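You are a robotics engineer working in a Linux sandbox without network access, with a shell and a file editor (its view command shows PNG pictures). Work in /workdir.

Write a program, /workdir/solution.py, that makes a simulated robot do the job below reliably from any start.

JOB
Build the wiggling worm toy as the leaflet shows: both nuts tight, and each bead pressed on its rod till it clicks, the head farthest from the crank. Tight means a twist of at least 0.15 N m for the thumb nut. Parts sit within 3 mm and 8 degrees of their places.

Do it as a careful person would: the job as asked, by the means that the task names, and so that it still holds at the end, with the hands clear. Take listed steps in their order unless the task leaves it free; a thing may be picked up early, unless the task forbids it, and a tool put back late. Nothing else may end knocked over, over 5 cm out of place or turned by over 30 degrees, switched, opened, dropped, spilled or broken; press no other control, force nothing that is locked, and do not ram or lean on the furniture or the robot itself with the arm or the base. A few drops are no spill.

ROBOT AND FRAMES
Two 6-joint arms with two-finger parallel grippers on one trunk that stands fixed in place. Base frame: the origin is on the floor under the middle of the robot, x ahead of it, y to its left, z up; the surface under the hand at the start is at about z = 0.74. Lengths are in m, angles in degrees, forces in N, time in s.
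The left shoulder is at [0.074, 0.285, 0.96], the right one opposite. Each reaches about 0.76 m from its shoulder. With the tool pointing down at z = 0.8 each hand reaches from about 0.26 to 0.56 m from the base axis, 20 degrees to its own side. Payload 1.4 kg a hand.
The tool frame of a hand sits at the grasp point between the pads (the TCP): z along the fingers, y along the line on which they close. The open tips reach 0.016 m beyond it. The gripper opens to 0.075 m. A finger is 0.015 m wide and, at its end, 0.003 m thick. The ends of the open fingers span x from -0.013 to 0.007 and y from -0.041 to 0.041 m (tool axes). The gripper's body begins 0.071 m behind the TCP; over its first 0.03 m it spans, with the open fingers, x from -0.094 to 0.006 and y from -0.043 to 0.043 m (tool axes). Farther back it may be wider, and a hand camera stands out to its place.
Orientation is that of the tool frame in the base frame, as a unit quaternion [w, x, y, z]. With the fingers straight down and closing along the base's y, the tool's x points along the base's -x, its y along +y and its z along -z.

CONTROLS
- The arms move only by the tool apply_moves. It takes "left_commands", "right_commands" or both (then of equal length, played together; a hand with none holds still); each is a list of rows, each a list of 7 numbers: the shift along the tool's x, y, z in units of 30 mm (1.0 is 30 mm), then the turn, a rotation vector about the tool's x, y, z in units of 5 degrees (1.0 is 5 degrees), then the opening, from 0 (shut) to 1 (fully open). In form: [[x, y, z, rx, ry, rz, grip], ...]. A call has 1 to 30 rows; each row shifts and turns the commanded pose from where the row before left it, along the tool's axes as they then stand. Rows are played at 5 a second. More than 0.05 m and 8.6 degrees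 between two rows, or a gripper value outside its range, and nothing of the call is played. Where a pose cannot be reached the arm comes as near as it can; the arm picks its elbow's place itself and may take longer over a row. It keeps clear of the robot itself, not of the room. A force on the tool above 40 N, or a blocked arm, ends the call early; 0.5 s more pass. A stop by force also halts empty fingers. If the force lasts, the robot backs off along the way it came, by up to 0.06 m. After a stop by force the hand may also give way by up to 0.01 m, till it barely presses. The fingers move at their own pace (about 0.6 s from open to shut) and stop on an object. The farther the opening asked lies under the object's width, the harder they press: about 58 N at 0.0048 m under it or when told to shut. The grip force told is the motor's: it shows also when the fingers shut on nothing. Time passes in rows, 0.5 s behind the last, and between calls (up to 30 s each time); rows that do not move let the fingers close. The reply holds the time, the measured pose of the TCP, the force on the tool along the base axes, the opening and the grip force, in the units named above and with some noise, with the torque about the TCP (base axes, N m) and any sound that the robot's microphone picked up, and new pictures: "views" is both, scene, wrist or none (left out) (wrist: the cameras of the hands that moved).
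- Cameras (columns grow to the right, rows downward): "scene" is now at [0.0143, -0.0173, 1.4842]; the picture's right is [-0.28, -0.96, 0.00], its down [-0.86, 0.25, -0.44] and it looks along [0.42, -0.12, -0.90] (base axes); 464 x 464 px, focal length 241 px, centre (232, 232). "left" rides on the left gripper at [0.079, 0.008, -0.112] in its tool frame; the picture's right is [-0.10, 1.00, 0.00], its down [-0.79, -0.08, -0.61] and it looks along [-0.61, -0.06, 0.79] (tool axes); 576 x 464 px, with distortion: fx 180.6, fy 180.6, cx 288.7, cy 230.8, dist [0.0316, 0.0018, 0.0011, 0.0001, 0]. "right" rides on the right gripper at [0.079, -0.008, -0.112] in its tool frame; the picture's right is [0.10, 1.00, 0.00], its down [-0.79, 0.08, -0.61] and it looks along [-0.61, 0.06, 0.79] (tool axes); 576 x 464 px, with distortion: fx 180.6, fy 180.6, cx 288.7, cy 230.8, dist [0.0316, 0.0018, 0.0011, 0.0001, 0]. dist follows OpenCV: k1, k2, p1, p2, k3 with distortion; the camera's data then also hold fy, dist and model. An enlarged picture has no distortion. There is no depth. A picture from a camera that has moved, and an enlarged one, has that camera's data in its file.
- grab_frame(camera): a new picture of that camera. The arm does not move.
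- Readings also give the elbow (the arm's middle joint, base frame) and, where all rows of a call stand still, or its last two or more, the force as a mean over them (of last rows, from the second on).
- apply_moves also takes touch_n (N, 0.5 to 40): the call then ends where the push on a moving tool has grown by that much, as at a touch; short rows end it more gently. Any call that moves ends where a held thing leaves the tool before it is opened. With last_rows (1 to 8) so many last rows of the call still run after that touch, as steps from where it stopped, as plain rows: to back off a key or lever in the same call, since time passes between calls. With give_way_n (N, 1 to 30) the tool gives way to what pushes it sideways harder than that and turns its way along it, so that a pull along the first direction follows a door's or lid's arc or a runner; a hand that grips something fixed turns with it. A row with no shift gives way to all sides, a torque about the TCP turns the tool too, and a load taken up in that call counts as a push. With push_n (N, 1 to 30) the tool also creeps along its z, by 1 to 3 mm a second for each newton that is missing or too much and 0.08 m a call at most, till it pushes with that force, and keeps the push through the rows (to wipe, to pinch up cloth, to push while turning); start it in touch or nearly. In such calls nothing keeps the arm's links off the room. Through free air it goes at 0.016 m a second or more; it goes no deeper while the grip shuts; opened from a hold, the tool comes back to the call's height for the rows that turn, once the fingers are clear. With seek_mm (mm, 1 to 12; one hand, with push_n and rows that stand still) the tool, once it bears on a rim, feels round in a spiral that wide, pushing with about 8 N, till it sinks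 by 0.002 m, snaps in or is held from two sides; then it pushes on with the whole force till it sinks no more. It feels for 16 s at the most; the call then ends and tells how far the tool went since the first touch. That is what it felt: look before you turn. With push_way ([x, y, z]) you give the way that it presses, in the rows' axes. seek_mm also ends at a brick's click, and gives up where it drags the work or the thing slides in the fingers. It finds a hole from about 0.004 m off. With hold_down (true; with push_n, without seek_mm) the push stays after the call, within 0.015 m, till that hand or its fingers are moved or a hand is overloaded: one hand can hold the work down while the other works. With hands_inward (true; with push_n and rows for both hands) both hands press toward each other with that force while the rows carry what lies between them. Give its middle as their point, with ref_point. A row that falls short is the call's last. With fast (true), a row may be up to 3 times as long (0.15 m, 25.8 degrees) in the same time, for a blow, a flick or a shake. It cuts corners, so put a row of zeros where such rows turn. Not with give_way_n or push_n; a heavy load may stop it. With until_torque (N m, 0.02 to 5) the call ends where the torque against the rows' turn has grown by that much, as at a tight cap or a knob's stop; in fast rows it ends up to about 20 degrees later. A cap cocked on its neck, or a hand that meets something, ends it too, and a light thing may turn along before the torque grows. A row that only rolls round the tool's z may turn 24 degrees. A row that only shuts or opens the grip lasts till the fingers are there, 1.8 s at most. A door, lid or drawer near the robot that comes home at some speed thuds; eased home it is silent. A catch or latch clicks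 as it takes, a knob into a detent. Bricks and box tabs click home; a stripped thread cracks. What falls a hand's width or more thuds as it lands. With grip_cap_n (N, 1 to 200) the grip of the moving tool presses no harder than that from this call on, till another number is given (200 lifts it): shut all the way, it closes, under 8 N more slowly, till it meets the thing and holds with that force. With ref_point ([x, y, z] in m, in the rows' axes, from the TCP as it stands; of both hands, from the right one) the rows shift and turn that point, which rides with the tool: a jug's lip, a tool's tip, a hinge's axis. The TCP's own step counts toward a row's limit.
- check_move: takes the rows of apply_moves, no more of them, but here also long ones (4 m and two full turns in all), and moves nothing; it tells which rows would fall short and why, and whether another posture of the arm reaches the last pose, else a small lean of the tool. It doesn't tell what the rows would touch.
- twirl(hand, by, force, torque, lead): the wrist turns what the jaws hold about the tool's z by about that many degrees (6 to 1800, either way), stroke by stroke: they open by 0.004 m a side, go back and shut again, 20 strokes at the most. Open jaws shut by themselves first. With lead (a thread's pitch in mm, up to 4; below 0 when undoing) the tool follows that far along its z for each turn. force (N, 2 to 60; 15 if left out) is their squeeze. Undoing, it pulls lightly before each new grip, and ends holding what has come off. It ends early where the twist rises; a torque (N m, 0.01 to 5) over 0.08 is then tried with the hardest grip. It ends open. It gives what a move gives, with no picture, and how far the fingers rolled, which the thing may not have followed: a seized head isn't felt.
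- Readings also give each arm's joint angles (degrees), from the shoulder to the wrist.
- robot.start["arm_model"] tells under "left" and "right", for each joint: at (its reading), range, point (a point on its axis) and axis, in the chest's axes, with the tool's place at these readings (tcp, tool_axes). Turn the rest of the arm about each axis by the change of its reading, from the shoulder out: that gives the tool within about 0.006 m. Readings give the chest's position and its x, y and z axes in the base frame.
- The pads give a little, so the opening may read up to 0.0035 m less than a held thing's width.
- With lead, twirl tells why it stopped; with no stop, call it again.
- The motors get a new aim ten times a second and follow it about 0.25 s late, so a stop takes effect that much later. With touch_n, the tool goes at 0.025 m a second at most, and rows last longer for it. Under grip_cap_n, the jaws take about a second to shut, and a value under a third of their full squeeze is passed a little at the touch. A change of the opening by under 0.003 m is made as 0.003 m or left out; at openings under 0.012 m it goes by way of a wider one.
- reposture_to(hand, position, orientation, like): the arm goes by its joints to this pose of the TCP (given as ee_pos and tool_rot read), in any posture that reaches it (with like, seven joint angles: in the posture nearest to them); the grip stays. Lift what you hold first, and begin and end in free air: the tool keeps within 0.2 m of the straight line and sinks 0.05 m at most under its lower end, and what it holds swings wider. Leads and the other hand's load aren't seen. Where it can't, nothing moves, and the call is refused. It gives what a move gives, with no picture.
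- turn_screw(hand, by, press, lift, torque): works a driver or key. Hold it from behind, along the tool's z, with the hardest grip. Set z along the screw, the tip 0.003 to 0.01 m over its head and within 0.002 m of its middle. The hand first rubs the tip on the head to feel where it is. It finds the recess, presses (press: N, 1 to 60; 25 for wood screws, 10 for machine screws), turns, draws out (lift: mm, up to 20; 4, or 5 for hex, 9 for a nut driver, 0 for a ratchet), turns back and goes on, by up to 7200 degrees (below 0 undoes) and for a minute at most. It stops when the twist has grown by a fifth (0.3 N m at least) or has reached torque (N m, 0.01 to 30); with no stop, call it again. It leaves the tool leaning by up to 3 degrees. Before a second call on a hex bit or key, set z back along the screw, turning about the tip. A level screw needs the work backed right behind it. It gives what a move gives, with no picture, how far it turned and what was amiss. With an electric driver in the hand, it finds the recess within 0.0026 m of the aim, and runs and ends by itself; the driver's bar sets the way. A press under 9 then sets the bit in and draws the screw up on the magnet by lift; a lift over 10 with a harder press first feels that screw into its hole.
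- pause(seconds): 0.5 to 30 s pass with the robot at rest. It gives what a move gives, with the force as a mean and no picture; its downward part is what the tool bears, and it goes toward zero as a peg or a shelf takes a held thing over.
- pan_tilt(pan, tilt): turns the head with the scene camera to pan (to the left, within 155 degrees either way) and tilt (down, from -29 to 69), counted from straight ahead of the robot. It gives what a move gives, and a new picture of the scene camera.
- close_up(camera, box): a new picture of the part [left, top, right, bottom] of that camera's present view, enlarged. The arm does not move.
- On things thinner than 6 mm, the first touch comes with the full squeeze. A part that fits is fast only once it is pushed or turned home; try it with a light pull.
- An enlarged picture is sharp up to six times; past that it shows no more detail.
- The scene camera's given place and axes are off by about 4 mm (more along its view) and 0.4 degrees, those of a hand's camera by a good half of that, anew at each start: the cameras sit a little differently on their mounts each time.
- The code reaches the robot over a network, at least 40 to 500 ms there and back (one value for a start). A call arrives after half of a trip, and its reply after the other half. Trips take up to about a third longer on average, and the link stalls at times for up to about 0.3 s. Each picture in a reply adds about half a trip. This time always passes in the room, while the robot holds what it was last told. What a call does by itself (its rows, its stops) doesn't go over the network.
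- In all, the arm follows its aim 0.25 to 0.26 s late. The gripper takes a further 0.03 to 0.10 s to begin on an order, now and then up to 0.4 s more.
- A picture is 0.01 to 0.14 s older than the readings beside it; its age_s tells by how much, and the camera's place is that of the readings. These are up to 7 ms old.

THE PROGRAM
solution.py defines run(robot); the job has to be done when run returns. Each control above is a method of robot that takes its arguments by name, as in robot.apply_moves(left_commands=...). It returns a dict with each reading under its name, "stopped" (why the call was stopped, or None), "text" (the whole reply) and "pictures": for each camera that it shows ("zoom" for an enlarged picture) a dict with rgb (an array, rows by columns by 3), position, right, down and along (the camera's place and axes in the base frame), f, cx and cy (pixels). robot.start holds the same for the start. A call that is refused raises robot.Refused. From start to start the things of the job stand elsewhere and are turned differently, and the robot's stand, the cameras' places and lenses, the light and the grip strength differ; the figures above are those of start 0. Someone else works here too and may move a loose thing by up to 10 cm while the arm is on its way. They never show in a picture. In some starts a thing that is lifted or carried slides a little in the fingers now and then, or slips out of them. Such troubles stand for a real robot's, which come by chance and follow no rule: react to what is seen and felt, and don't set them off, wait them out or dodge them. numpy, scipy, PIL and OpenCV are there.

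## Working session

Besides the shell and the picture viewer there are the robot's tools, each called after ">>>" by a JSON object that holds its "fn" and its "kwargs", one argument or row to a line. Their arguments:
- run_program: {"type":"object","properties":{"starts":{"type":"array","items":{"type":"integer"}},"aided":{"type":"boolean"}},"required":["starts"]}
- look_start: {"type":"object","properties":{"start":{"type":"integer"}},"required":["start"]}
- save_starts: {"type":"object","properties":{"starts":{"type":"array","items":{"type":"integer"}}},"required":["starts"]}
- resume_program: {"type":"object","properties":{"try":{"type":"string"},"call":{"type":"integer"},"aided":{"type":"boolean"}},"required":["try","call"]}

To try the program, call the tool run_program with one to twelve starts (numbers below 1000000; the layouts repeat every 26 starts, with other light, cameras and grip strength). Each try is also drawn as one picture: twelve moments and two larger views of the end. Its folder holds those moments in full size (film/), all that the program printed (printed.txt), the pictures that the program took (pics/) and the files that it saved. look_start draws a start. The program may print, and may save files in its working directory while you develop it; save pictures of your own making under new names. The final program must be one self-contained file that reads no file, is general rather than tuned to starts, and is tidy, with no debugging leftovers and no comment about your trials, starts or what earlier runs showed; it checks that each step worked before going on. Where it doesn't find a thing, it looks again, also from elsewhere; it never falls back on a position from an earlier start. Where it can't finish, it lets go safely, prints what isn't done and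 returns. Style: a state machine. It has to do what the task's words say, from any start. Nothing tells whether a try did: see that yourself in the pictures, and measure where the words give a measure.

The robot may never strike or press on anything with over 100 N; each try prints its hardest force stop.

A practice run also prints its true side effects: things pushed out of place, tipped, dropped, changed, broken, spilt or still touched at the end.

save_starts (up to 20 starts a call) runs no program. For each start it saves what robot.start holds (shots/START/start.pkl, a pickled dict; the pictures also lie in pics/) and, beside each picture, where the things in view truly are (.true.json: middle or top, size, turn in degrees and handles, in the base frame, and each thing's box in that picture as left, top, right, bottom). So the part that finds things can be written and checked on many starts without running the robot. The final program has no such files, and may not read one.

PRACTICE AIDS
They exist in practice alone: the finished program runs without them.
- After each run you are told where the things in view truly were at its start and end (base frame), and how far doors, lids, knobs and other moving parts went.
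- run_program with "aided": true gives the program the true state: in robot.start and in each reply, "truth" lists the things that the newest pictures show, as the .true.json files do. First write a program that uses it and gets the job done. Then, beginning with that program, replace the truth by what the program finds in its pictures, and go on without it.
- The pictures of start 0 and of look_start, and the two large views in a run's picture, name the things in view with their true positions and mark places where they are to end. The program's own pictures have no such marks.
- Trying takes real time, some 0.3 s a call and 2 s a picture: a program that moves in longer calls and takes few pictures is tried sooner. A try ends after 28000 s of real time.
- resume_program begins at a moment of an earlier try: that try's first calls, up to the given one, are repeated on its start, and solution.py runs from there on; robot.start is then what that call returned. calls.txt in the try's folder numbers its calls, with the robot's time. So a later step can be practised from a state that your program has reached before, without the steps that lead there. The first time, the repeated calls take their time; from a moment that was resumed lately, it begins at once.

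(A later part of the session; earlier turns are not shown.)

```bash
cd /workdir && ls && wc -l src/*
```

```text
exp
pics
runs
shots
solution.py
src
src_025
src_027
src_028
src_029
src_old
start0
tools
v
   411 src/arm.py
    66 src/bead.py
   124 src/dev.py
   367 src/find.py
   155 src/fit.py
     7 src/head.py
   685 src/job.py
   164 src/kin.py
   179 src/kit.py
   200 src/plan.py
   190 src/view.py
  2548 total
```

```bash
cd /workdir && cat src/job.py
```

```text
# ---------------------------------------------------------------- the job
NAMES = {"card": "grass card", "bar": "guide bar", "nut": "thumb nut {}", "rod": "push rod {}",
         "grey": "grey bead on rod {}", "blue": "blue bead on rod {}", "head": "head on rod {}"}
# The points of a part that have to meet their holes, slots or pins.
KEYS = {"card": [mm(0, 118, 0), mm(0, -118, 0)], "bar": [vec(0, y, -BAR_HALF[2]) for y in STUD_Y],
        "nut": [-NUT_HALF * EZ], "rod": [-ROD_HALF * EZ], **{kind: [-BEAD_FLAT * EZ] for kind in BEADS}}
ZOOM = {"card": 0.12, "bar": 0.12, "nut": 0.06, "rod": 0.12, **{kind: 0.06 for kind in BEADS}}
PROUD = {"card": 0.0, "bar": 0.0, "nut": 0.006, "rod": 0.0, **{kind: 0.001 for kind in BEADS}}  # before it is fastened
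SOCKETS = {"card": HOLDER[1][2] - CARD_START[2], "rod": RACK[1][2]}  # how deep they stand in the holder and the rack
OFFSETS = 0.001 * np.array([0 * EX, 0 * EX, -EX, 0 * EX, EX, EY, -EY])
NOOKS = np.array([mm(x, y, 0) for x in (-140, 75) for y in (-440, -260, -80, 100, 290)] + [mm(200, -330, 0)])
MOST_TRIES, MOST_TROUBLES = 24, 30
BEARING = 8.0  # N with which a hand keeps the toy from turning along with a nut
LIGHT = 2.5  # N of a pinch that doesn't wedge the card in its holder

State = enum.Enum("State", "SURVEY CALIBRATE CHOOSE SEARCH EXAMINE APPROACH TAKE INSERT SET_DOWN RELEASE "
                           "SCREW TIGHTEN PRESS INSPECT ALIGN FACE RECOVER GIVE_UP DONE")


class Fitting:
    """The way of a held part down into a seat. seat() gives its pose there and how far above that it first touches."""

    def __init__(self, arm, seat, goal):
        self.arm, self.seat, self.kind, self.tilts = arm, seat, arm.held.kind, [3, -6, 9, -12, 6]
        home, self.entry = seat()
        self.spin = Pose(home.R.T @ goal.R)
        self.keys = self.spin.inv() @ np.array(KEYS[self.kind])

    def goal(self):
        return self.seat()[0] @ self.spin

    def above(self, height, shift=0 * EZ, yaw=0.0):
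        """Pose of the hand that holds the part so high above its first touch."""
        return self.goal().turned(turn(EZ, yaw)).shifted((self.entry + height) * EZ + shift) @ self.arm.in_hand.inv()

    def misses(self):
        return self.arm.load @ self.keys - self.goal() @ self.keys

    def depth(self):
        return max(self.entry - self.misses()[:, 2].max() - 0.001, 0)

    def is_in(self, within):
        log("   miss", *self.misses() * 1e3, "entry", self.entry * 1e3)  # DEV
        return self.misses()[:, 2].max() < PROUD[self.kind] + within

    def feel_in(self, offset):
        """Sets the part down lightly, rubs it toward its hole whenever it doesn't sink, and follows it down."""
        arm, points = self.arm, self.arm.in_hand @ self.keys
        lead, yaw = offset + 0.0005 * unit((arm.chain.base - arm.tool.p) * (1, 1, 0)), 0.0
        arm.settle(self.above(0.003, lead), 0.002, points, 1)
        arm.look()
        arm.settle(self.above(0.003, lead), 0.0009, points, 3)
        log("   hover", *self.misses() * 1e3)  # DEV
        arm.move(self.above(-0.004, lead), 0.015, free=False)
        rubs, reached = 2 if self.kind in BEADS else 6, 0.0
        while not self.is_in(0.0012):
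            misses, depth = self.misses(), self.depth()
            height = max(-0.004 - min(4 * depth, depth + 0.014), PROUD[self.kind] - self.entry - 0.003)
            if depth > reached + 0.001:
                lead, offset, yaw, reached = 0 * EZ, 0 * EZ, 0.0, depth
                arm.move(self.above(height), 0.025, free=False)
                continue
            if rubs == 0:
                break
            lead = np.clip(lead - 0.8 * (misses.mean(0) - offset), -0.004, 0.004) * (1, 1, 0)
            if len(misses) > 1:
                yaw = np.clip(yaw - 0.8 * heading(arm.load @ self.goal().inv()), -1.5, 1.5)
            ways = [lead + 0.002 * R[:, 0] for R in ROUND[::4]] + [lead]
            arm.follow([arm.angles(self.above(height, way, yaw)) for way in ways], free=False)
            rubs -= 1
            if rubs % 2:
                arm.look()
        return self.is_in(0.005)

    def lay(self):
        """Sets the part down on level ground. Tells whether it has got there."""
        self.arm.settle(self.above(0.004), 0.0015, tries=2)
        self.arm.look()
        self.arm.move(self.above(-0.002), 0.015, free=False)
        log("   down", *self.misses() * 1e3)  # DEV
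        return self.misses()[:, 2].mean() < 0.005

    def withdraw(self):
        """Draws the part straight up. A rod that was wedged is held aslant, and is tried at another slant next."""
        arm, depth = self.arm, self.depth()
        arm.move(arm.tool.shifted((depth + STAND_OFF[self.kind]) * EZ), 0.04)
        if self.kind == "rod" and 0.002 < depth < 0.018 and self.tilts:
            arm.in_hand = arm.in_hand.turned(turn(EY, self.tilts.pop(0)), arm.in_hand @ self.keys[0])


class Job:
    """The state machine. Each state has a method of its name, which gives the next state."""

    def __init__(self, robot):
        self.arms = [Arm(robot, side) for side in ("left", "right")]
        self.head, self.bench = Head(robot, self.arms), None
        self.todo, self.tries, self.flaws = list(STEPS), collections.Counter(), []
        self.arm, self.part, self.plan, self.stroke = self.arms[0], None, None, None
        self.troubles = (Slipped, Hindered, robot.Refused, np.linalg.LinAlgError)

    def run(self, state=State.SURVEY):
        while state is not State.DONE:
            state = dev_hook(self, state)  # DEV
            try:
                state = getattr(self, state.name.lower())()
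            except self.troubles as trouble:
                print(f"{state.name.lower()}: {trouble}")
                log("TROUBLE", repr(trouble))  # DEV
                state = State.DONE if state is State.GIVE_UP else State.RECOVER

    # ---- helpers
    def room(self, *without, margin=0.0):
        return self.bench.room(self.arm.held, *without, margin=margin) if self.bench else Room()

    def try_again(self, what, most):
        self.tries[what] += 1
        return self.tries[what] <= most

    def step_done(self):
        self.todo.pop(0)
        return State.CHOOSE

    def park(self, *arms):
        for arm in arms:
            if arm.tool.gap(arm.rest)[0] > 0.03:
                arm.travel(self.room(), arm.rest)

    def use(self, arm):
        self.park(*(other for other in self.arms if other is not arm))
        self.arm = arm

    def view_from(self, point, tools, costs):
        """Brings an open hand to the best of some poses to see a point from. Tells whether it can get to one."""
        costs = costs + 8 * self.bench.hidden_share(point, tools @ self.arm.mount.p)
        for _ in range(3):
            arm, tool = best_pose(self.arms, self.room(margin=0.007), tools, costs, 0.056, 0.02)
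            if arm is None:
                break
            self.use(arm)
            if arm.route(self.room(), tool) is not None:
                arm.travel(self.room(), tool, 0.056)
                return True
            costs = np.where(np.linalg.norm(tools.R - tool.R, axis=(1, 2)) < 0.6, np.inf, costs)
        return False

    def view_place(self, kind, place):
        point = self.bench.home(kind, place)[0].p * (1, 1, 0) + (MAT_Z + 0.14) * EZ
        return self.view_from(point, *all_round(point + mm(-30, 0, 40), 25))

    def toy_view(self):
        view = self.head.zoom(self.bench.toy @ mm(0, 0, 70), 0.35)
        self.head.follow_mat(view)
        return view

    def watch_toy(self):
        """Views from the working hand and from the head, by which the hand and the toy are followed."""
        views = [self.toy_view(), self.arm.look()][::-1]
        if self.arm.held:
            self.arm.held.pose = self.arm.load
        if not self.bench.track_toy(views):
            raise Hindered("the toy isn't seen where it was")
        return views

    def measure_load(self, views):
        """Measures how the held part sits in the fingers. Tells whether the views show it well enough."""
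        arm, part = self.arm, self.arm.held
        long = part.kind in ("card", "bar")
        views = views + [arm.zoom(arm.tool @ PAD if long else arm.load.p, ZOOM[part.kind])]
        part.pose = arm.load
        tilt = (1, 3, 1) if long else (1, 1, 0) if part.kind == "rod" else (1, 3, 4)
        in_pads = dict(axes=hanging(arm.tool.R[:, 1]), pivot=arm.tool @ PAD if long else None)
        fit = self.bench.fit(views, part.kind, arm.load, FINE, mm(1.3, 0.7, 1.2), tilt, **in_pads)
        guesses = [arm.load]
        if fit.share < 0.7:
            guesses += self.bench.seek(views, part.kind, arm.load, mm(11, 1, 20 if long else 14), (0, 15, 0), **in_pads)
        slid = max((self.bench.fit(views, part.kind, guess, reaches, mm(6, 1, 6), (1, 8, 2), **in_pads)
                    for guess, reaches in zip(guesses, (WIDE, FINE, FINE))), key=lambda f: f.share)
        log("   in hand", fit.x[:3] * 1e3, np.degrees(fit.x[3:6]) if len(fit.x) > 4 else "", (arm.load.inv() @ slid.pose).p * 1e3, fit.share, fit.count, slid.share)  # DEV
        fit = slid if slid.share > max(fit.share + 0.08, 0.5) and slid.count > fit.count + 7 else fit
        dbg("hand_" + part.kind, views, fit, pose=fit.pose, tool=arm.tool, toy=self.bench.toy, before=arm.load)  # DEV
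        if fit.share < (0.5 if long else 0.35):
            return False
        part.pose, arm.in_hand = fit.pose, arm.tool.inv() @ fit.pose
        return True

    def let_go(self):
        """Opens the fingers a little and lifts them off the part."""
        arm = self.arm
        if arm.held:
            arm.held.pose, arm.held = arm.load, None
        arm.grip(min(arm.width + 0.008, JAWS))
        arm.move(backed(arm.tool, LIFT), 0.05)

    def still_lies(self, views):
        """Whether the chosen part lies where it was seen. If it is gone, it is looked for round about.
        Where the hand can't see it from above, it gets one try by feel before that."""
        bench, part, before = self.bench, self.part, self.part.pose
        if not bench.confirm(views, part):
            views = [views[0], self.head.zoom(before.p, 0.34)]
            if not bench.confirm(views[1:], part):
                hidden = not any(bench.shows(view, part) for view in views)
                if hidden and not part.bad_grips:
                    return True
                bench.parts.remove(part)
                bench.update(views[:1], [part.kind], before.p, 0.13)
                bench.empty_spots += [before.p] * (part.kind in ROUND_KINDS and not hidden)
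                return False
        return before.gap(part.pose)[0] < 0.008 and angle(before.R[:, 2], part.pose.R[:, 2]) < 8

    def sits(self, part):
        """Looks at a fitted part, and tells whether it is at its place."""
        bench, views = self.bench, self.watch_toy()
        if part.kind not in ("card", "bar"):
            views.append(self.arm.zoom(part.pose.p + 0.02 * (part.kind == "rod") * EZ, ZOOM[part.kind]))
        return bench.confirm(views, part) and bench.is_home(part, PROUD[part.kind])

    def arrived(self, kind, place):
        """Looks whether a part has got to its place, and notes it there if so."""
        bench = self.bench
        part = Part(kind, bench.home(kind, place)[0].shifted(PROUD[kind] * EZ), place)
        if not self.sits(part):
            return False
        if kind == "bar":
            part.pose = bench.home(kind, place)[0]
        bench.parts.append(part)
        self.part = part
        return True

    # ---- finding the work
    def survey(self):
        """Finds the toy's frame, the mat's grid and the parts from the head."""
        head = self.head
        self.park(*self.arms)
        for pan, tilt in ((0, 57), (-15, 62), (15, 62), (0, 45), (-35, 50), (35, 50)):
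            head.turn(pan, tilt)
            along = head.pose.R[:, 2]
            whole = head.zoom(head.pose.p + along * (MAT_Z - head.pose.p[2]) / along[2], 0.9)
            toy = rough_toy(whole)
            if toy is None:
                continue
            views = [head.zoom(toy @ vec(x, y, 0), 0.36) for x in (-0.11, 0.1) for y in (-0.3, -0.06, 0.18)]
            mat = head.locate(views, find_mat(views, toy.p))
            toy = mat and rough_toy(head.place(whole))
            fit = toy and Bench(toy).fit(views, "frame", toy, np.r_[mm(10, 8), ROUGH], mm(10, 10, 0), (0, 0, 3))
            if fit and fit.share > 0.3:
                break
        else:
            raise Hindered("the toy's frame is nowhere to be seen")
        self.bench = Bench(fit.pose)
        for arm in self.arms:
            arm.mat = mat
        self.bench.update(views, NAMES)
        for part in self.bench.parts:
            part.maybe_tipped &= bool(self.bench.floor_under(part.pose.p, 0.003) < MAT_Z)
        log("site", fit.pose.p * 1e3, heading(fit.pose), fit.share, self.bench.missing())  # DEV
        dbg("survey", views, toy=fit.pose, pts=[p.pose.p for p in self.bench.parts])  # DEV
        return State.CALIBRATE

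    def calibrate(self):
        """Lets each hand see the mat from a few poses, to learn how its readings are off."""
        for arm in self.arms:
            sign = arm.chain.sign
            for y, z, yaw, pitch in ((-170, 200, 0, 15), (-100, 150, 60, 25), (-30, 140, 20, 35),
                                     (-60, 190, 40, 10), (-120, 170, 25, 25)):
                if not arm.is_calibrated:
                    self.use(arm)
                    arm.travel(self.room(), self.bench.site @ Pose(tool_axes(sign * yaw, pitch), mm(-75, sign * y, z)))
                    arm.look()
                    if arm.fingers_seen < 0.6:
                        arm.find_fingers()
            if not arm.is_calibrated:
                raise Hindered(f"the {arm.side} hand doesn't see the mat or its fingers")
        return State.SEARCH if self.bench.missing() else State.CHOOSE

    def choose(self):
        """Picks the next step, the part for it and the grip."""
        if not self.todo:
            return State.INSPECT
        arms, bench, (kind, place) = self.arms, self.bench, self.todo[0]
        if not self.try_again((kind, place), MOST_TRIES):
            return State.GIVE_UP
        if self.part and self.part not in bench.parts and self.part.kind in bench.missing():
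            return State.SEARCH
        self.part, loose = bench.fitted(kind, place), bench.loose(kind)
        if self.part:
            return State.SCREW if kind == "nut" else State.PRESS if kind in BEADS else self.step_done()
        plans = {part: best_plan(arms, bench, part, place) for part in loose if bench.is_ready(part)}
        if kind in ROUND_KINDS and not any(plans.values()):
            plans = {part: best_rest(arms, bench, part, place) for part in loose if not part.maybe_tipped}
        if any(plans.values()):
            self.part, self.plan = min((pair for pair in plans.items() if pair[1]), key=lambda pair: pair[1].cost)
            return State.APPROACH
        self.part = next((part for part in loose if part.maybe_tipped), None)
< truncated lines 296-413 >
...e, tip = np.sign((card.inv() @ tool.p)[1]), np.clip(angle(card.R[:, 2], EZ) - CARD_PLAY - 1, 0, 8)
        tipped = tool.turned(turn(card.R[:, 0], tip * side), card @ (-side * KEYS["card"][0]))
        for rise in mm(28, 38, 48, 58, 68):
            arm.move(backed(tipped, rise), 0.02, free=False)
            log("   lever", (arm.tool.p - tool.p) * 1e3, (backed(tipped, rise).p - tool.p) * 1e3, arm.width * 1e3, arm.reply[arm.side + "_gripper_force"], arm.force)  # DEV
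            if self.measure_load([arm.look(), self.head.zoom(arm.load.p, 0.32)]):
                if (arm.load @ KEYS["card"])[:, 2].min() > MAT_Z + HOLDER[1][2]:
                    return arm.grip(0)
        arm.move(tool, 0.03, free=False)
        self.let_go()
        raise Hindered("the card sticks in its holder")

    def insert(self):
        """Carries the part to its place and feels it in."""
        arm, bench, (kind, place) = self.arm, self.bench, self.todo[0]
        self.tries["insert", kind, place] += 1
        as_held = Grips(stacked([arm.tool]), stacked([arm.in_hand]), self.plan.width, vec(0))
        plan = best_way_home(arm, self.room(), bench, self.part, place, as_held) or self.plan
        fitting = Fitting(arm, lambda: bench.home(kind, place), plan.goal)
        rod = bench.fitted("rod", place) if kind in BEADS else None
        afar = [self.head.zoom(rod.pose.p, 0.2)] if rod else []
        arm.travel(self.room(), fitting.above(STAND_OFF[kind]))
        arm.sounds = ""
        for offset in OFFSETS:
            views = self.watch_toy()
            self.measure_load(views)
            if rod:
                bench.confirm((afar or views[1:]) + [views[0], arm.zoom(rod.pose @ (0.03 * EZ), 0.09)], rod)
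            afar = []
            if fitting.feel_in(offset) and self.measure_load(self.watch_toy()):
                if fitting.is_in(0.003) and np.abs(fitting.misses()[:, :2]).max() < (0.008 if rod else 0.005):
                    return State.RELEASE
            fitting.withdraw()
        raise Hindered("the part doesn't go in")

    def release(self):
        """Lets go of the part and sees whether it sits at its place."""
        self.let_go()
        self.bench.parts.remove(self.part)
        if not self.arrived(*self.todo[0]):
            raise Hindered("the part isn't seen at its place")
        return self.step_done() if self.part.kind in BEADS and self.arm.heard_snap else State.CHOOSE

    def set_down(self):
        """Lays the part where the plan has it. The card and a rod go back into what they stood in."""
        arm, part, there = self.arm, self.part, self.plan.goal
        fitting = Fitting(arm, lambda: (there, SOCKETS.get(part.kind, 0.0)), there)
        arm.travel(self.room(), backed(there @ arm.in_hand.inv(), LIFT))
        for offset in 2 * OFFSETS[1:]:
            self.measure_load([arm.look()])
            if fitting.feel_in(offset) if part.kind in SOCKETS else fitting.lay():
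                self.let_go()
                part.maybe_tipped, part.bad_grips = part.kind in BEADS, part.bad_grips[-2:]
                part.pose.p[2], self.tries["set down"] = there.p[2], 0
                return State.CHOOSE
            fitting.withdraw()
        raise Hindered("the part can't be set down")

    # ---- fastening it
    def reach_round(self, part, point, width, span):
        """Brings open fingers round a fitted part, at the upper end of a stroke that turns it."""
        self.stroke = best_stroke(self.arms, self.room(part), point, width, span)
        if self.stroke is None:
            raise Hindered("no hand can turn the part")
        log("   stroke", self.stroke.arm.side, self.stroke[1:])  # DEV
        self.use(self.stroke.arm)
        self.arm.travel(self.room(), backed(self.stroke.pose(point, self.stroke.high), LIFT), width)

    def slack(self):
        """How far the nut stands above the bar."""
        return self.part.pose.p[2] - self.bench.home("nut", self.part.place)[0].p[2]

    def nut_grip(self):
        return self.bench.home("nut", self.part.place)[0].p + (self.slack() + 0.003) * EZ

    def screw(self):
        """Runs a nut down its stud with a light grip."""
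        nut, width = self.part, THICKNESS["nut"] + 0.011
        self.reach_round(nut, self.nut_grip(), width, 120)
        arm, stroke = self.arm, self.stroke
        self.sits(nut)
        arm.move(stroke.pose(self.nut_grip(), stroke.high), 0.04)
        fresh = abs(self.slack() - PROUD["nut"]) < 0.001
        left = 360 * PROUD["nut"] / LEAD - 45 if fresh else 360 * (self.slack() - 0.0007) / LEAD
        for k in range(80):
            end = max(stroke.low, stroke.high - left)
            if stroke.high - end < 20:
                return State.TIGHTEN
            arm.grip(0, 6)
            free = stroke.sweep(self.nut_grip(), stroke.high, end, free=False, until_torque=0.15)
            arm.grip(width)
            nut.pose = nut.pose.shifted((end - stroke.high) / 360 * LEAD * EZ)
            if k % 3 == 0 or left < 400 or not free:
                self.sits(nut)
            left = np.clip(left - (stroke.high - end), *(360 * (self.slack() + vec(-0.001, 0.0007)) / LEAD))
            log("   stroke left", left, "slack", self.slack() * 1e3, free)  # DEV
            stroke.sweep(self.nut_grip(), end, stroke.high)
            left = left if free or self.slack() > 0.001 else 0
        raise Hindered("the nut doesn't run down")

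    def tighten(self):
        """Turns the nut on with a hard grip, bearing down on it, till the twist is well over what is asked."""
        arm, bench, stroke, twists = self.arm, self.bench, self.stroke, [0.0, 0.0]
        for _ in range(10):
            arm.look()
            arm.settle(stroke.pose(self.nut_grip(), stroke.high))
            arm.grip(0)
            self.watch_toy()
            yaw, first = stroke.high, heading(bench.toy)
            arm.push([stroke.pose(self.nut_grip(), yaw)] * 4, BEARING)
            while yaw > stroke.low:
                yaw -= 7 if len(twists) > 4 and max(twists[-3:]) < 0.12 else 3
                arm.push([stroke.pose(self.nut_grip(), yaw)], BEARING, wait=5)
                twists.append((arm.moment + np.cross(arm.tool.p - self.nut_grip(), arm.force))[2])
                most = np.mean(sorted(twists)[-2:])
                dragged = not bench.track_toy([self.toy_view()]) or wrap(first - heading(bench.toy)) > 1.0
                log("   twist", yaw, twists[-1], "dragged", wrap(first - heading(bench.toy)), "width", arm.width * 1e3, "hand", heading(arm.tool), arm.force, arm.reply[arm.side + "_gripper_force"], "true", truth_now(arm, self.nut_grip()))  # DEV
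                if most > 0.28 or dragged:
                    arm.push([arm.tool] * 4, 0)
                    self.let_go()
                    if self.sits(self.part) and most > 0.24 and self.slack() < 0.0015:
                        return self.step_done()
                    raise Hindered("the nut isn't tight yet")
            arm.push([arm.tool] * 4, 0)
            arm.grip(THICKNESS["nut"] + 0.011)
            self.sits(self.part)
            stroke.sweep(self.nut_grip(), yaw, stroke.high)
        raise Hindered("the nut doesn't get tight")

    def bear_on(self, bead, forces, enough):
        """Bears down on a bead with one force after the other till a test says that it is enough.
        Tells whether the bead is at its place afterwards."""
        arm, tool = best_pose(self.arms, self.room(bead), *presses(bead.pose.p), STRADDLE, 0.02)
        if arm is None:
            raise Hindered("no hand can press the bead")
        self.use(arm)
        log("   press", arm.side, arm.angles(tool).round(), "pitch", np.degrees(np.arcsin(-tool.R[2, :2])))  # DEV
        arm.sounds, before = "", bead.pose.p
        arm.travel(self.room(), tool.shifted(0.015 * EZ), STRADDLE)
        self.sits(bead)
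        tool = tool.shifted(bead.pose.p - before)
        arm.settle(tool.shifted(0.003 * EZ), 0.001, [CRADLE], 3)
        arm.move(tool.shifted(-0.001 * EZ), 0.015, free=False)
        lead = 0 * EZ
        for force in forces:
            arm.push([tool.shifted((arm.tool.p - tool.p) * EZ + lead)] * 2, force, CRADLE, 1)
            off = arm.tool @ CRADLE - tool @ CRADLE
            lead = np.clip(lead - 0.5 * off, -0.003, 0.003) * (1, 1, 0)
            if enough() or norm(off[:2]) > 0.009 or off[2] < -0.018:
                break
        log("   pressed", force, tool.R.T @ off * 1e3, arm.force, arm.width * 1e3, arm.sounds)  # DEV
        arm.push([tool.shifted((arm.tool.p - tool.p) * EZ)] * 4, 0, CRADLE, 1)
        arm.move(tool.shifted(0.02 * EZ), 0.04)
        self.bench.track_cams(self.watch_toy())
        return self.sits(bead)

    def press(self):
        """Presses a bead on its rod, harder and harder, till it clicks."""
        if not self.bear_on(self.part, (4, *range(8, 35, 2)), lambda: self.arm.heard_snap) and not self.arm.heard_snap:
            self.bench.parts.remove(self.part)
            raise Hindered("the bead isn't on its rod")
        if not self.arm.heard_snap:
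            if self.try_again(("press", self.part.place), 2):
                raise Hindered("the bead doesn't click")
            self.flaws.append(f"no click was heard from the bead on rod {self.part.place + 1}")
        return self.step_done()

    # ---- ending
    def inspect(self):
        """With the hands clear, sees whether all parts sit, the camshaft stands as it did and the head looks ahead."""
        bench = self.bench
        self.park(*self.arms)
        views = [self.head.zoom(bench.toy @ mm(0, y, 90), 0.24) for y in (-70, 70)]
        bench.track_toy(views)
        bench.track_cams(views)
        doubtful = [step for step in STEPS if not (bench.confirm(views, bench.fitted(*step)) and bench.is_home(bench.fitted(*step)))]
        face = pose_by_eyes(views[1], bench.fitted("head", 0).pose.p)
        self.gaze = heading(bench.toy.inv() @ face) if face else 180
        log("   inspect", doubtful, "phase", bench.phase, "face", self.gaze, "sway", vec(*(norm((bench.toy.inv() @ p.pose.p)[:2] - (0, ROD_Y[p.place])) * 1e3 for p in bench.parts if p.kind in BEADS and p.place is not None)), "toy", (bench.site.inv() @ bench.toy).p * 1e3, heading(bench.site.inv() @ bench.toy))  # DEV
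        dbg("inspect", views, toy=bench.toy, pts=[p.pose.p for p in bench.parts])  # DEV
        if abs(bench.phase) > 12 and self.try_again("align", 8):
            return State.ALIGN
        if abs(self.gaze) > 4.5 and self.try_again("face", 3):
            return State.FACE
        if abs(self.gaze) > 8:
            self.flaws.append("the head isn't seen to look ahead")
        for kind, place in doubtful:
            if not (self.view_place(kind, place) and self.sits(bench.fitted(kind, place))):
                self.flaws.append(f"the {NAMES[kind].format(place + 1)} isn't seen at its place")
        self.park(*self.arms)
        print("Not sure to be done: " + "; ".join(self.flaws) if self.flaws else "The toy is built.")
        return State.DONE

    def align(self):
        """Turns the camshaft back, where pressing has turned it, by bearing on a bead whose cam stands aside."""
        bench, side = self.bench, np.sign(self.bench.phase)
        sixths = max(int((abs(bench.phase) - 12) // 60), 0)

        def enough():
            bench.track_cams([self.arm.look(), self.toy_view()])
            return wrap(side * bench.phase - 60 * sixths) < 7

        self.bear_on(next(part for part in bench.parts if part.kind in BEADS and part.place == 3 + side * (1 - sixths)),
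                     (4, *range(8, 30)), enough)
        return State.INSPECT

    def face(self):
        """Turns the head with its rod, stroke by stroke, till the eyes look ahead."""
        bench, head, width = self.bench, self.bench.fitted("head", 0), 2 * BEAD_R + 0.008
        self.reach_round(head, head.pose.p, width, 60)
        arm, stroke, span = self.arm, self.stroke, self.stroke.high - self.stroke.low
        for _ in range(24):
            views = self.watch_toy() + [arm.zoom(head.pose.p, ZOOM["head"])]
            bench.confirm(views, head)
            face = pose_by_eyes(views[2], head.pose.p)
            self.gaze = heading(bench.toy.inv() @ face) if face else self.gaze
            log("   face", bool(face), self.gaze)  # DEV
            if abs(self.gaze) < 2.5:
                break
            start, end = (stroke.low + stroke.high + np.clip(self.gaze, -span, span) * vec(1, -1)) / 2
            self.gaze += end - start
            arm.move(backed(stroke.pose(head.pose.p, start), LIFT))
            arm.settle(stroke.pose(head.pose.p, start), 0.0012, tries=3)
            arm.grip(0, 15)
            stroke.sweep(head.pose.p, start, end, free=False)
            arm.grip(width)
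            arm.move(backed(stroke.pose(head.pose.p, end), LIFT))
        return State.INSPECT

    def recover(self):
        """After a slip or a hindrance: frees the hand and takes up the work again."""
        arm = self.arm
        if not self.bench or not all(hand.is_calibrated for hand in self.arms):
            return State.SURVEY if self.try_again("survey", 2) else State.GIVE_UP
        if self.plan and self.part:
            self.part.bad_grips.append(self.plan.tool.R)
        if arm.has_lost_load:
            log("   slipped at", self.bench.toy.inv() @ arm.load.p * 1e3)  # DEV
            arm.held.pose = arm.load
            self.bench.parts.remove(arm.held)
            arm.held = None
            dbg("slipped", [arm.look(), self.toy_view()], toy=self.bench.toy, pose=self.part.pose)  # DEV
        if arm.held and self.plan.is_home and self.try_again(("go on", self.part), 3 if arm.held.kind == "card" else 1):
            return State.INSERT
        if arm.held:
            spot = arm.held.kind in ROUND_KINDS and nearest_rest(arm, self.bench, self.plan.goal.R)
            self.plan = self.plan._replace(goal=spot or self.plan.tool @ self.plan.in_hand, is_home=False)
            return State.SET_DOWN if self.try_again("set down", 4) else State.GIVE_UP
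        if not self.try_again("troubles", MOST_TROUBLES):
            return State.GIVE_UP
        if arm.opening == 0:
            self.let_go()
        self.park(*self.arms)
        self.bench.track_toy([self.toy_view()])
        return State.CHOOSE

    def give_up(self):
        """Tells what isn't done, lowers a held part on to what is under it and draws the hands back."""
        print("Not done:", ", ".join(NAMES[kind].format(place + 1) for kind, place in self.todo) or "the last check")
        arm = self.arm
        if arm.held and not arm.has_lost_load:
            way = stacked(arm.tool.shifted(-drop * EZ) for drop in np.arange(0, 0.4, 0.002))
            arm.move(way[np.argmax(arm.gaps(self.room(), way) < 0.001)], 0.04, free=False)
            self.let_go()
        arm.held = None
        self.park(*self.arms)
        return State.DONE


def run(robot):
    if dev_run(robot):  # DEV
        return  # DEV
    Job(robot).run()
```

```bash
cd /workdir && sed -n 294,425p src/job.py
```

```text
            return State.APPROACH
        self.part = next((part for part in loose if part.maybe_tipped), None)
        return State.EXAMINE if self.part else State.SEARCH

    def search(self):
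        """Looks for missing parts: at the next step's place, from the head, then with the hands, first where
        one was last seen. If none is missing but none can be taken, it looks for the loose ones anew."""
        bench, (kind, place) = self.bench, self.todo[0]
        if not self.try_again(("search", kind, place), 6):
            return State.GIVE_UP
        near, self.part = self.part.pose.p if self.part else bench.site @ NOOKS[1], None
        if not bench.missing():
            bench.parts = [part for part in bench.parts if part.place is not None or part.kind not in ROUND_KINDS + (kind,)]
        elif kind in bench.missing() and self.tries["insert", kind, place] and not bench.fitted(kind, place):
            if self.view_place(kind, place) and self.arrived(kind, place):
                return State.CHOOSE
        self.park(*self.arms)
        bench.track_toy([self.toy_view()])
        views = [self.head.zoom(bench.site @ vec(x, y, 0), 0.34) for x in (-0.11, 0.12) for y in (-0.42, -0.2, 0.02, 0.24)]
        bench.update(views, bench.missing())
        dbg("search", views, toy=bench.toy, pts=[p.pose.p for p in bench.parts])  # DEV
        spots = [vec(*near[:2], MAT_Z), *bench.site @ NOOKS]
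        while spots and bench.missing():
            near = spots.pop(int(np.argmin([norm(spot - near) for spot in spots])))
            if self.view_from(near, *all_round(near + 0.16 * EZ, 10)):
                view = self.arm.look()
                bench.update([view], bench.missing())
                dbg("sweep", view, toy=bench.toy, pts=[p.pose.p for p in bench.parts])  # DEV
        if bench.missing():
            bench.empty_spots.clear()
        log("   missing", bench.missing())  # DEV
        return State.CHOOSE

    def examine(self):
        """Looks at a bead from several sides till its hole shows, or its low middle tells that it stands on its flat."""
        bench, bead = self.bench, self.part
        tools, costs = all_round(bead.pose.p + 0.01 * EZ, 36, mm(-22, 0, 44))
        eyes = tools @ self.arm.mount.p - bead.pose.p
        eyes /= np.linalg.norm(eyes, axis=1, keepdims=True)
        expected = [-bead.pose.R[:, 2]] * 200 if bead.pose.R[2, 2] < 0.7 else []
        unseen, pose, close, height = np.vstack([spread_ways(300)[40:]] + expected), None, [], BEAD_FLAT
        for _ in range(4):
            news = np.sum(eyes @ unseen.T > 0.35, 1)
            if not self.view_from(bead.pose.p, tools, np.where(news > 5, 0.3 * costs - 5 * news / (news.max() + 1), np.inf)):
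                break
            views = [self.arm.look(), self.arm.zoom(bead.pose.p, ZOOM[bead.kind])]
            fit = bench.fit(views[1:], bead.kind, bead.pose, WIDE, 0.004)
            if fit.share < 0.42 and not self.still_lies(views):
                return State.CHOOSE
            dbg("examine", views[1], fit, pose=fit.pose, toy=bench.toy)  # DEV
            pose, unseen = pose_by_hole(views[1], fit.pose.p), unseen[~shown(views[1], bead.pose.p, unseen, 0.35)]
            if views[0].located:
                close.append(views[1])
            if len(close) > 1:
                middle = bench.fit(close, bead.kind, bead.pose, WIDE, 0.004).pose.p
                height = middle[2] - bench.floor_under(middle)
            if pose or height < BEAD_FLAT:
                break
        if pose is None:
            pose = Pose(swing(-EZ, unseen.sum(0)) if height > BEAD_FLAT + 0.0003 else None)
        bead.pose, bead.maybe_tipped = Pose(pose.R, bead.pose.p), False
        log("   tilt", angle(bead.pose.R[:, 2], EZ), "unseen", len(unseen), "height", height * 1e3, truth_near(bead.pose.p))  # DEV
        return State.CHOOSE

    # ---- fitting a part
    def gape(self):
        """The opening that just clears the chosen part. The card may stand aslant between the fingers."""
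        aslant = abs(self.plan.tool.R[:, 1] @ self.part.pose.R[:, 2]) if self.part.kind == "card" else 0
        return self.plan.width + 2 * CARD_HEIGHT * aslant

    def approach(self):
        """Brings the open hand over the part and checks that it still lies there, with nothing new beside it."""
        plan, part, bench = self.plan, self.part, self.bench
        self.use(plan.arm)
        log("   plan", plan.arm.side, plan.cost, "at", bench.toy.inv() @ part.pose.p * 1e3, plan.arm.angles(plan.tool).round(), "pitch", np.degrees(np.arcsin(-plan.tool.R[2, :2])), "" if plan.is_home else (bench.site.inv() @ plan.goal.p * 1e3, round(angle(plan.goal.R[:, 2], EZ))))  # DEV
        above, wide = backed(plan.tool, LIFT), min(self.gape() + 0.026, JAWS)
        roomy = self.arm.clearance(self.room(), stacked([above]), wide)[0] > 0.005
        self.arm.travel(self.room(), above, wide if roomy else self.gape() + 0.012)
        views, before, known = [self.arm.look(), self.arm.zoom(plan.tool @ PAD, ZOOM[part.kind])], part.pose, len(bench.parts)
        if not self.still_lies(views):
            return State.CHOOSE
        tipped = part.kind in BEADS and pose_by_hole(views[1], part.pose.p)
        bench.update(views[:1], ROUND_KINDS, plan.tool.p, 0.07)
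        if len(bench.parts) > known or (tipped and angle(tipped.R[:, 2], before.R[:, 2]) > 8):
            part.pose = tipped or part.pose
            return State.CHOOSE
        moved = Pose(None, part.pose.p - before.p) if part.kind == "card" else part.pose @ before.inv()
        self.plan = plan._replace(tool=moved @ plan.tool)
        return State.TAKE

    def take(self):
        """Grips the part and lifts it."""
        arm, plan, part, is_card = self.arm, self.plan, self.part, self.part.kind == "card"
        arm.opening = self.gape() + 0.012
        arm.settle(backed(plan.tool, 0.02), 0.002, tries=2)
        arm.move(backed(plan.tool, 0.004), 0.04)
        view = arm.look()
        if part.kind in ("card", "bar") and not self.still_lies([view]):
            arm.move(backed(plan.tool, LIFT))
            return State.CHOOSE
        if arm.settle(plan.tool, 0.001, tries=3) > (0.006 if is_card else 0.003):
            arm.move(backed(plan.tool, LIFT))
            raise Hindered("something is in the fingers' way")
        arm.grip(0, LIGHT if is_card else 200)
        log("   gripped", arm.width * 1e3, (arm.tool.p - plan.tool.p) * 1e3, arm.reply[arm.side + "_gripper_force"])  # DEV
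        if not 0.9 * plan.width - 0.0017 < arm.width < 1.1 * plan.width + (0.008 if is_card else 0.0003):
            raise Hindered("the fingers missed the part")
        in_hand = arm.tool.inv() @ plan.tool @ plan.in_hand
        arm.held, arm.in_hand = part, Pose(plan.in_hand.R, in_hand.p * (1, 0, 1))
        if is_card:
            self.draw_card()
        else:
            arm.move(backed(plan.tool, LIFT), 0.04)
            self.measure_load([arm.look()])
        return State.INSERT if plan.is_home else State.SET_DOWN

    def draw_card(self):
        """Draws the card out of its holder. Pinched aslant it binds there, and is levered over its far corner."""
        arm, tool, card = self.arm, self.plan.tool, self.plan.tool @ self.plan.in_hand
        side, tip = np.sign((card.inv() @ tool.p)[1]), np.clip(angle(card.R[:, 2], EZ) - CARD_PLAY - 1, 0, 8)
        tipped = tool.turned(turn(card.R[:, 0], tip * side), card @ (-side * KEYS["card"][0]))
        for rise in mm(28, 38, 48, 58, 68):
            arm.move(backed(tipped, rise), 0.02, free=False)
            log("   lever", (arm.tool.p - tool.p) * 1e3, (backed(tipped, rise).p - tool.p) * 1e3, arm.width * 1e3, arm.reply[arm.side + "_gripper_force"], arm.force)  # DEV
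            if self.measure_load([arm.look(), self.head.zoom(arm.load.p, 0.32)]):
                if (arm.load @ KEYS["card"])[:, 2].min() > MAT_Z + HOLDER[1][2]:
                    return arm.grip(0)
        arm.move(tool, 0.03, free=False)
        self.let_go()
        raise Hindered("the card sticks in its holder")

    def insert(self):
```

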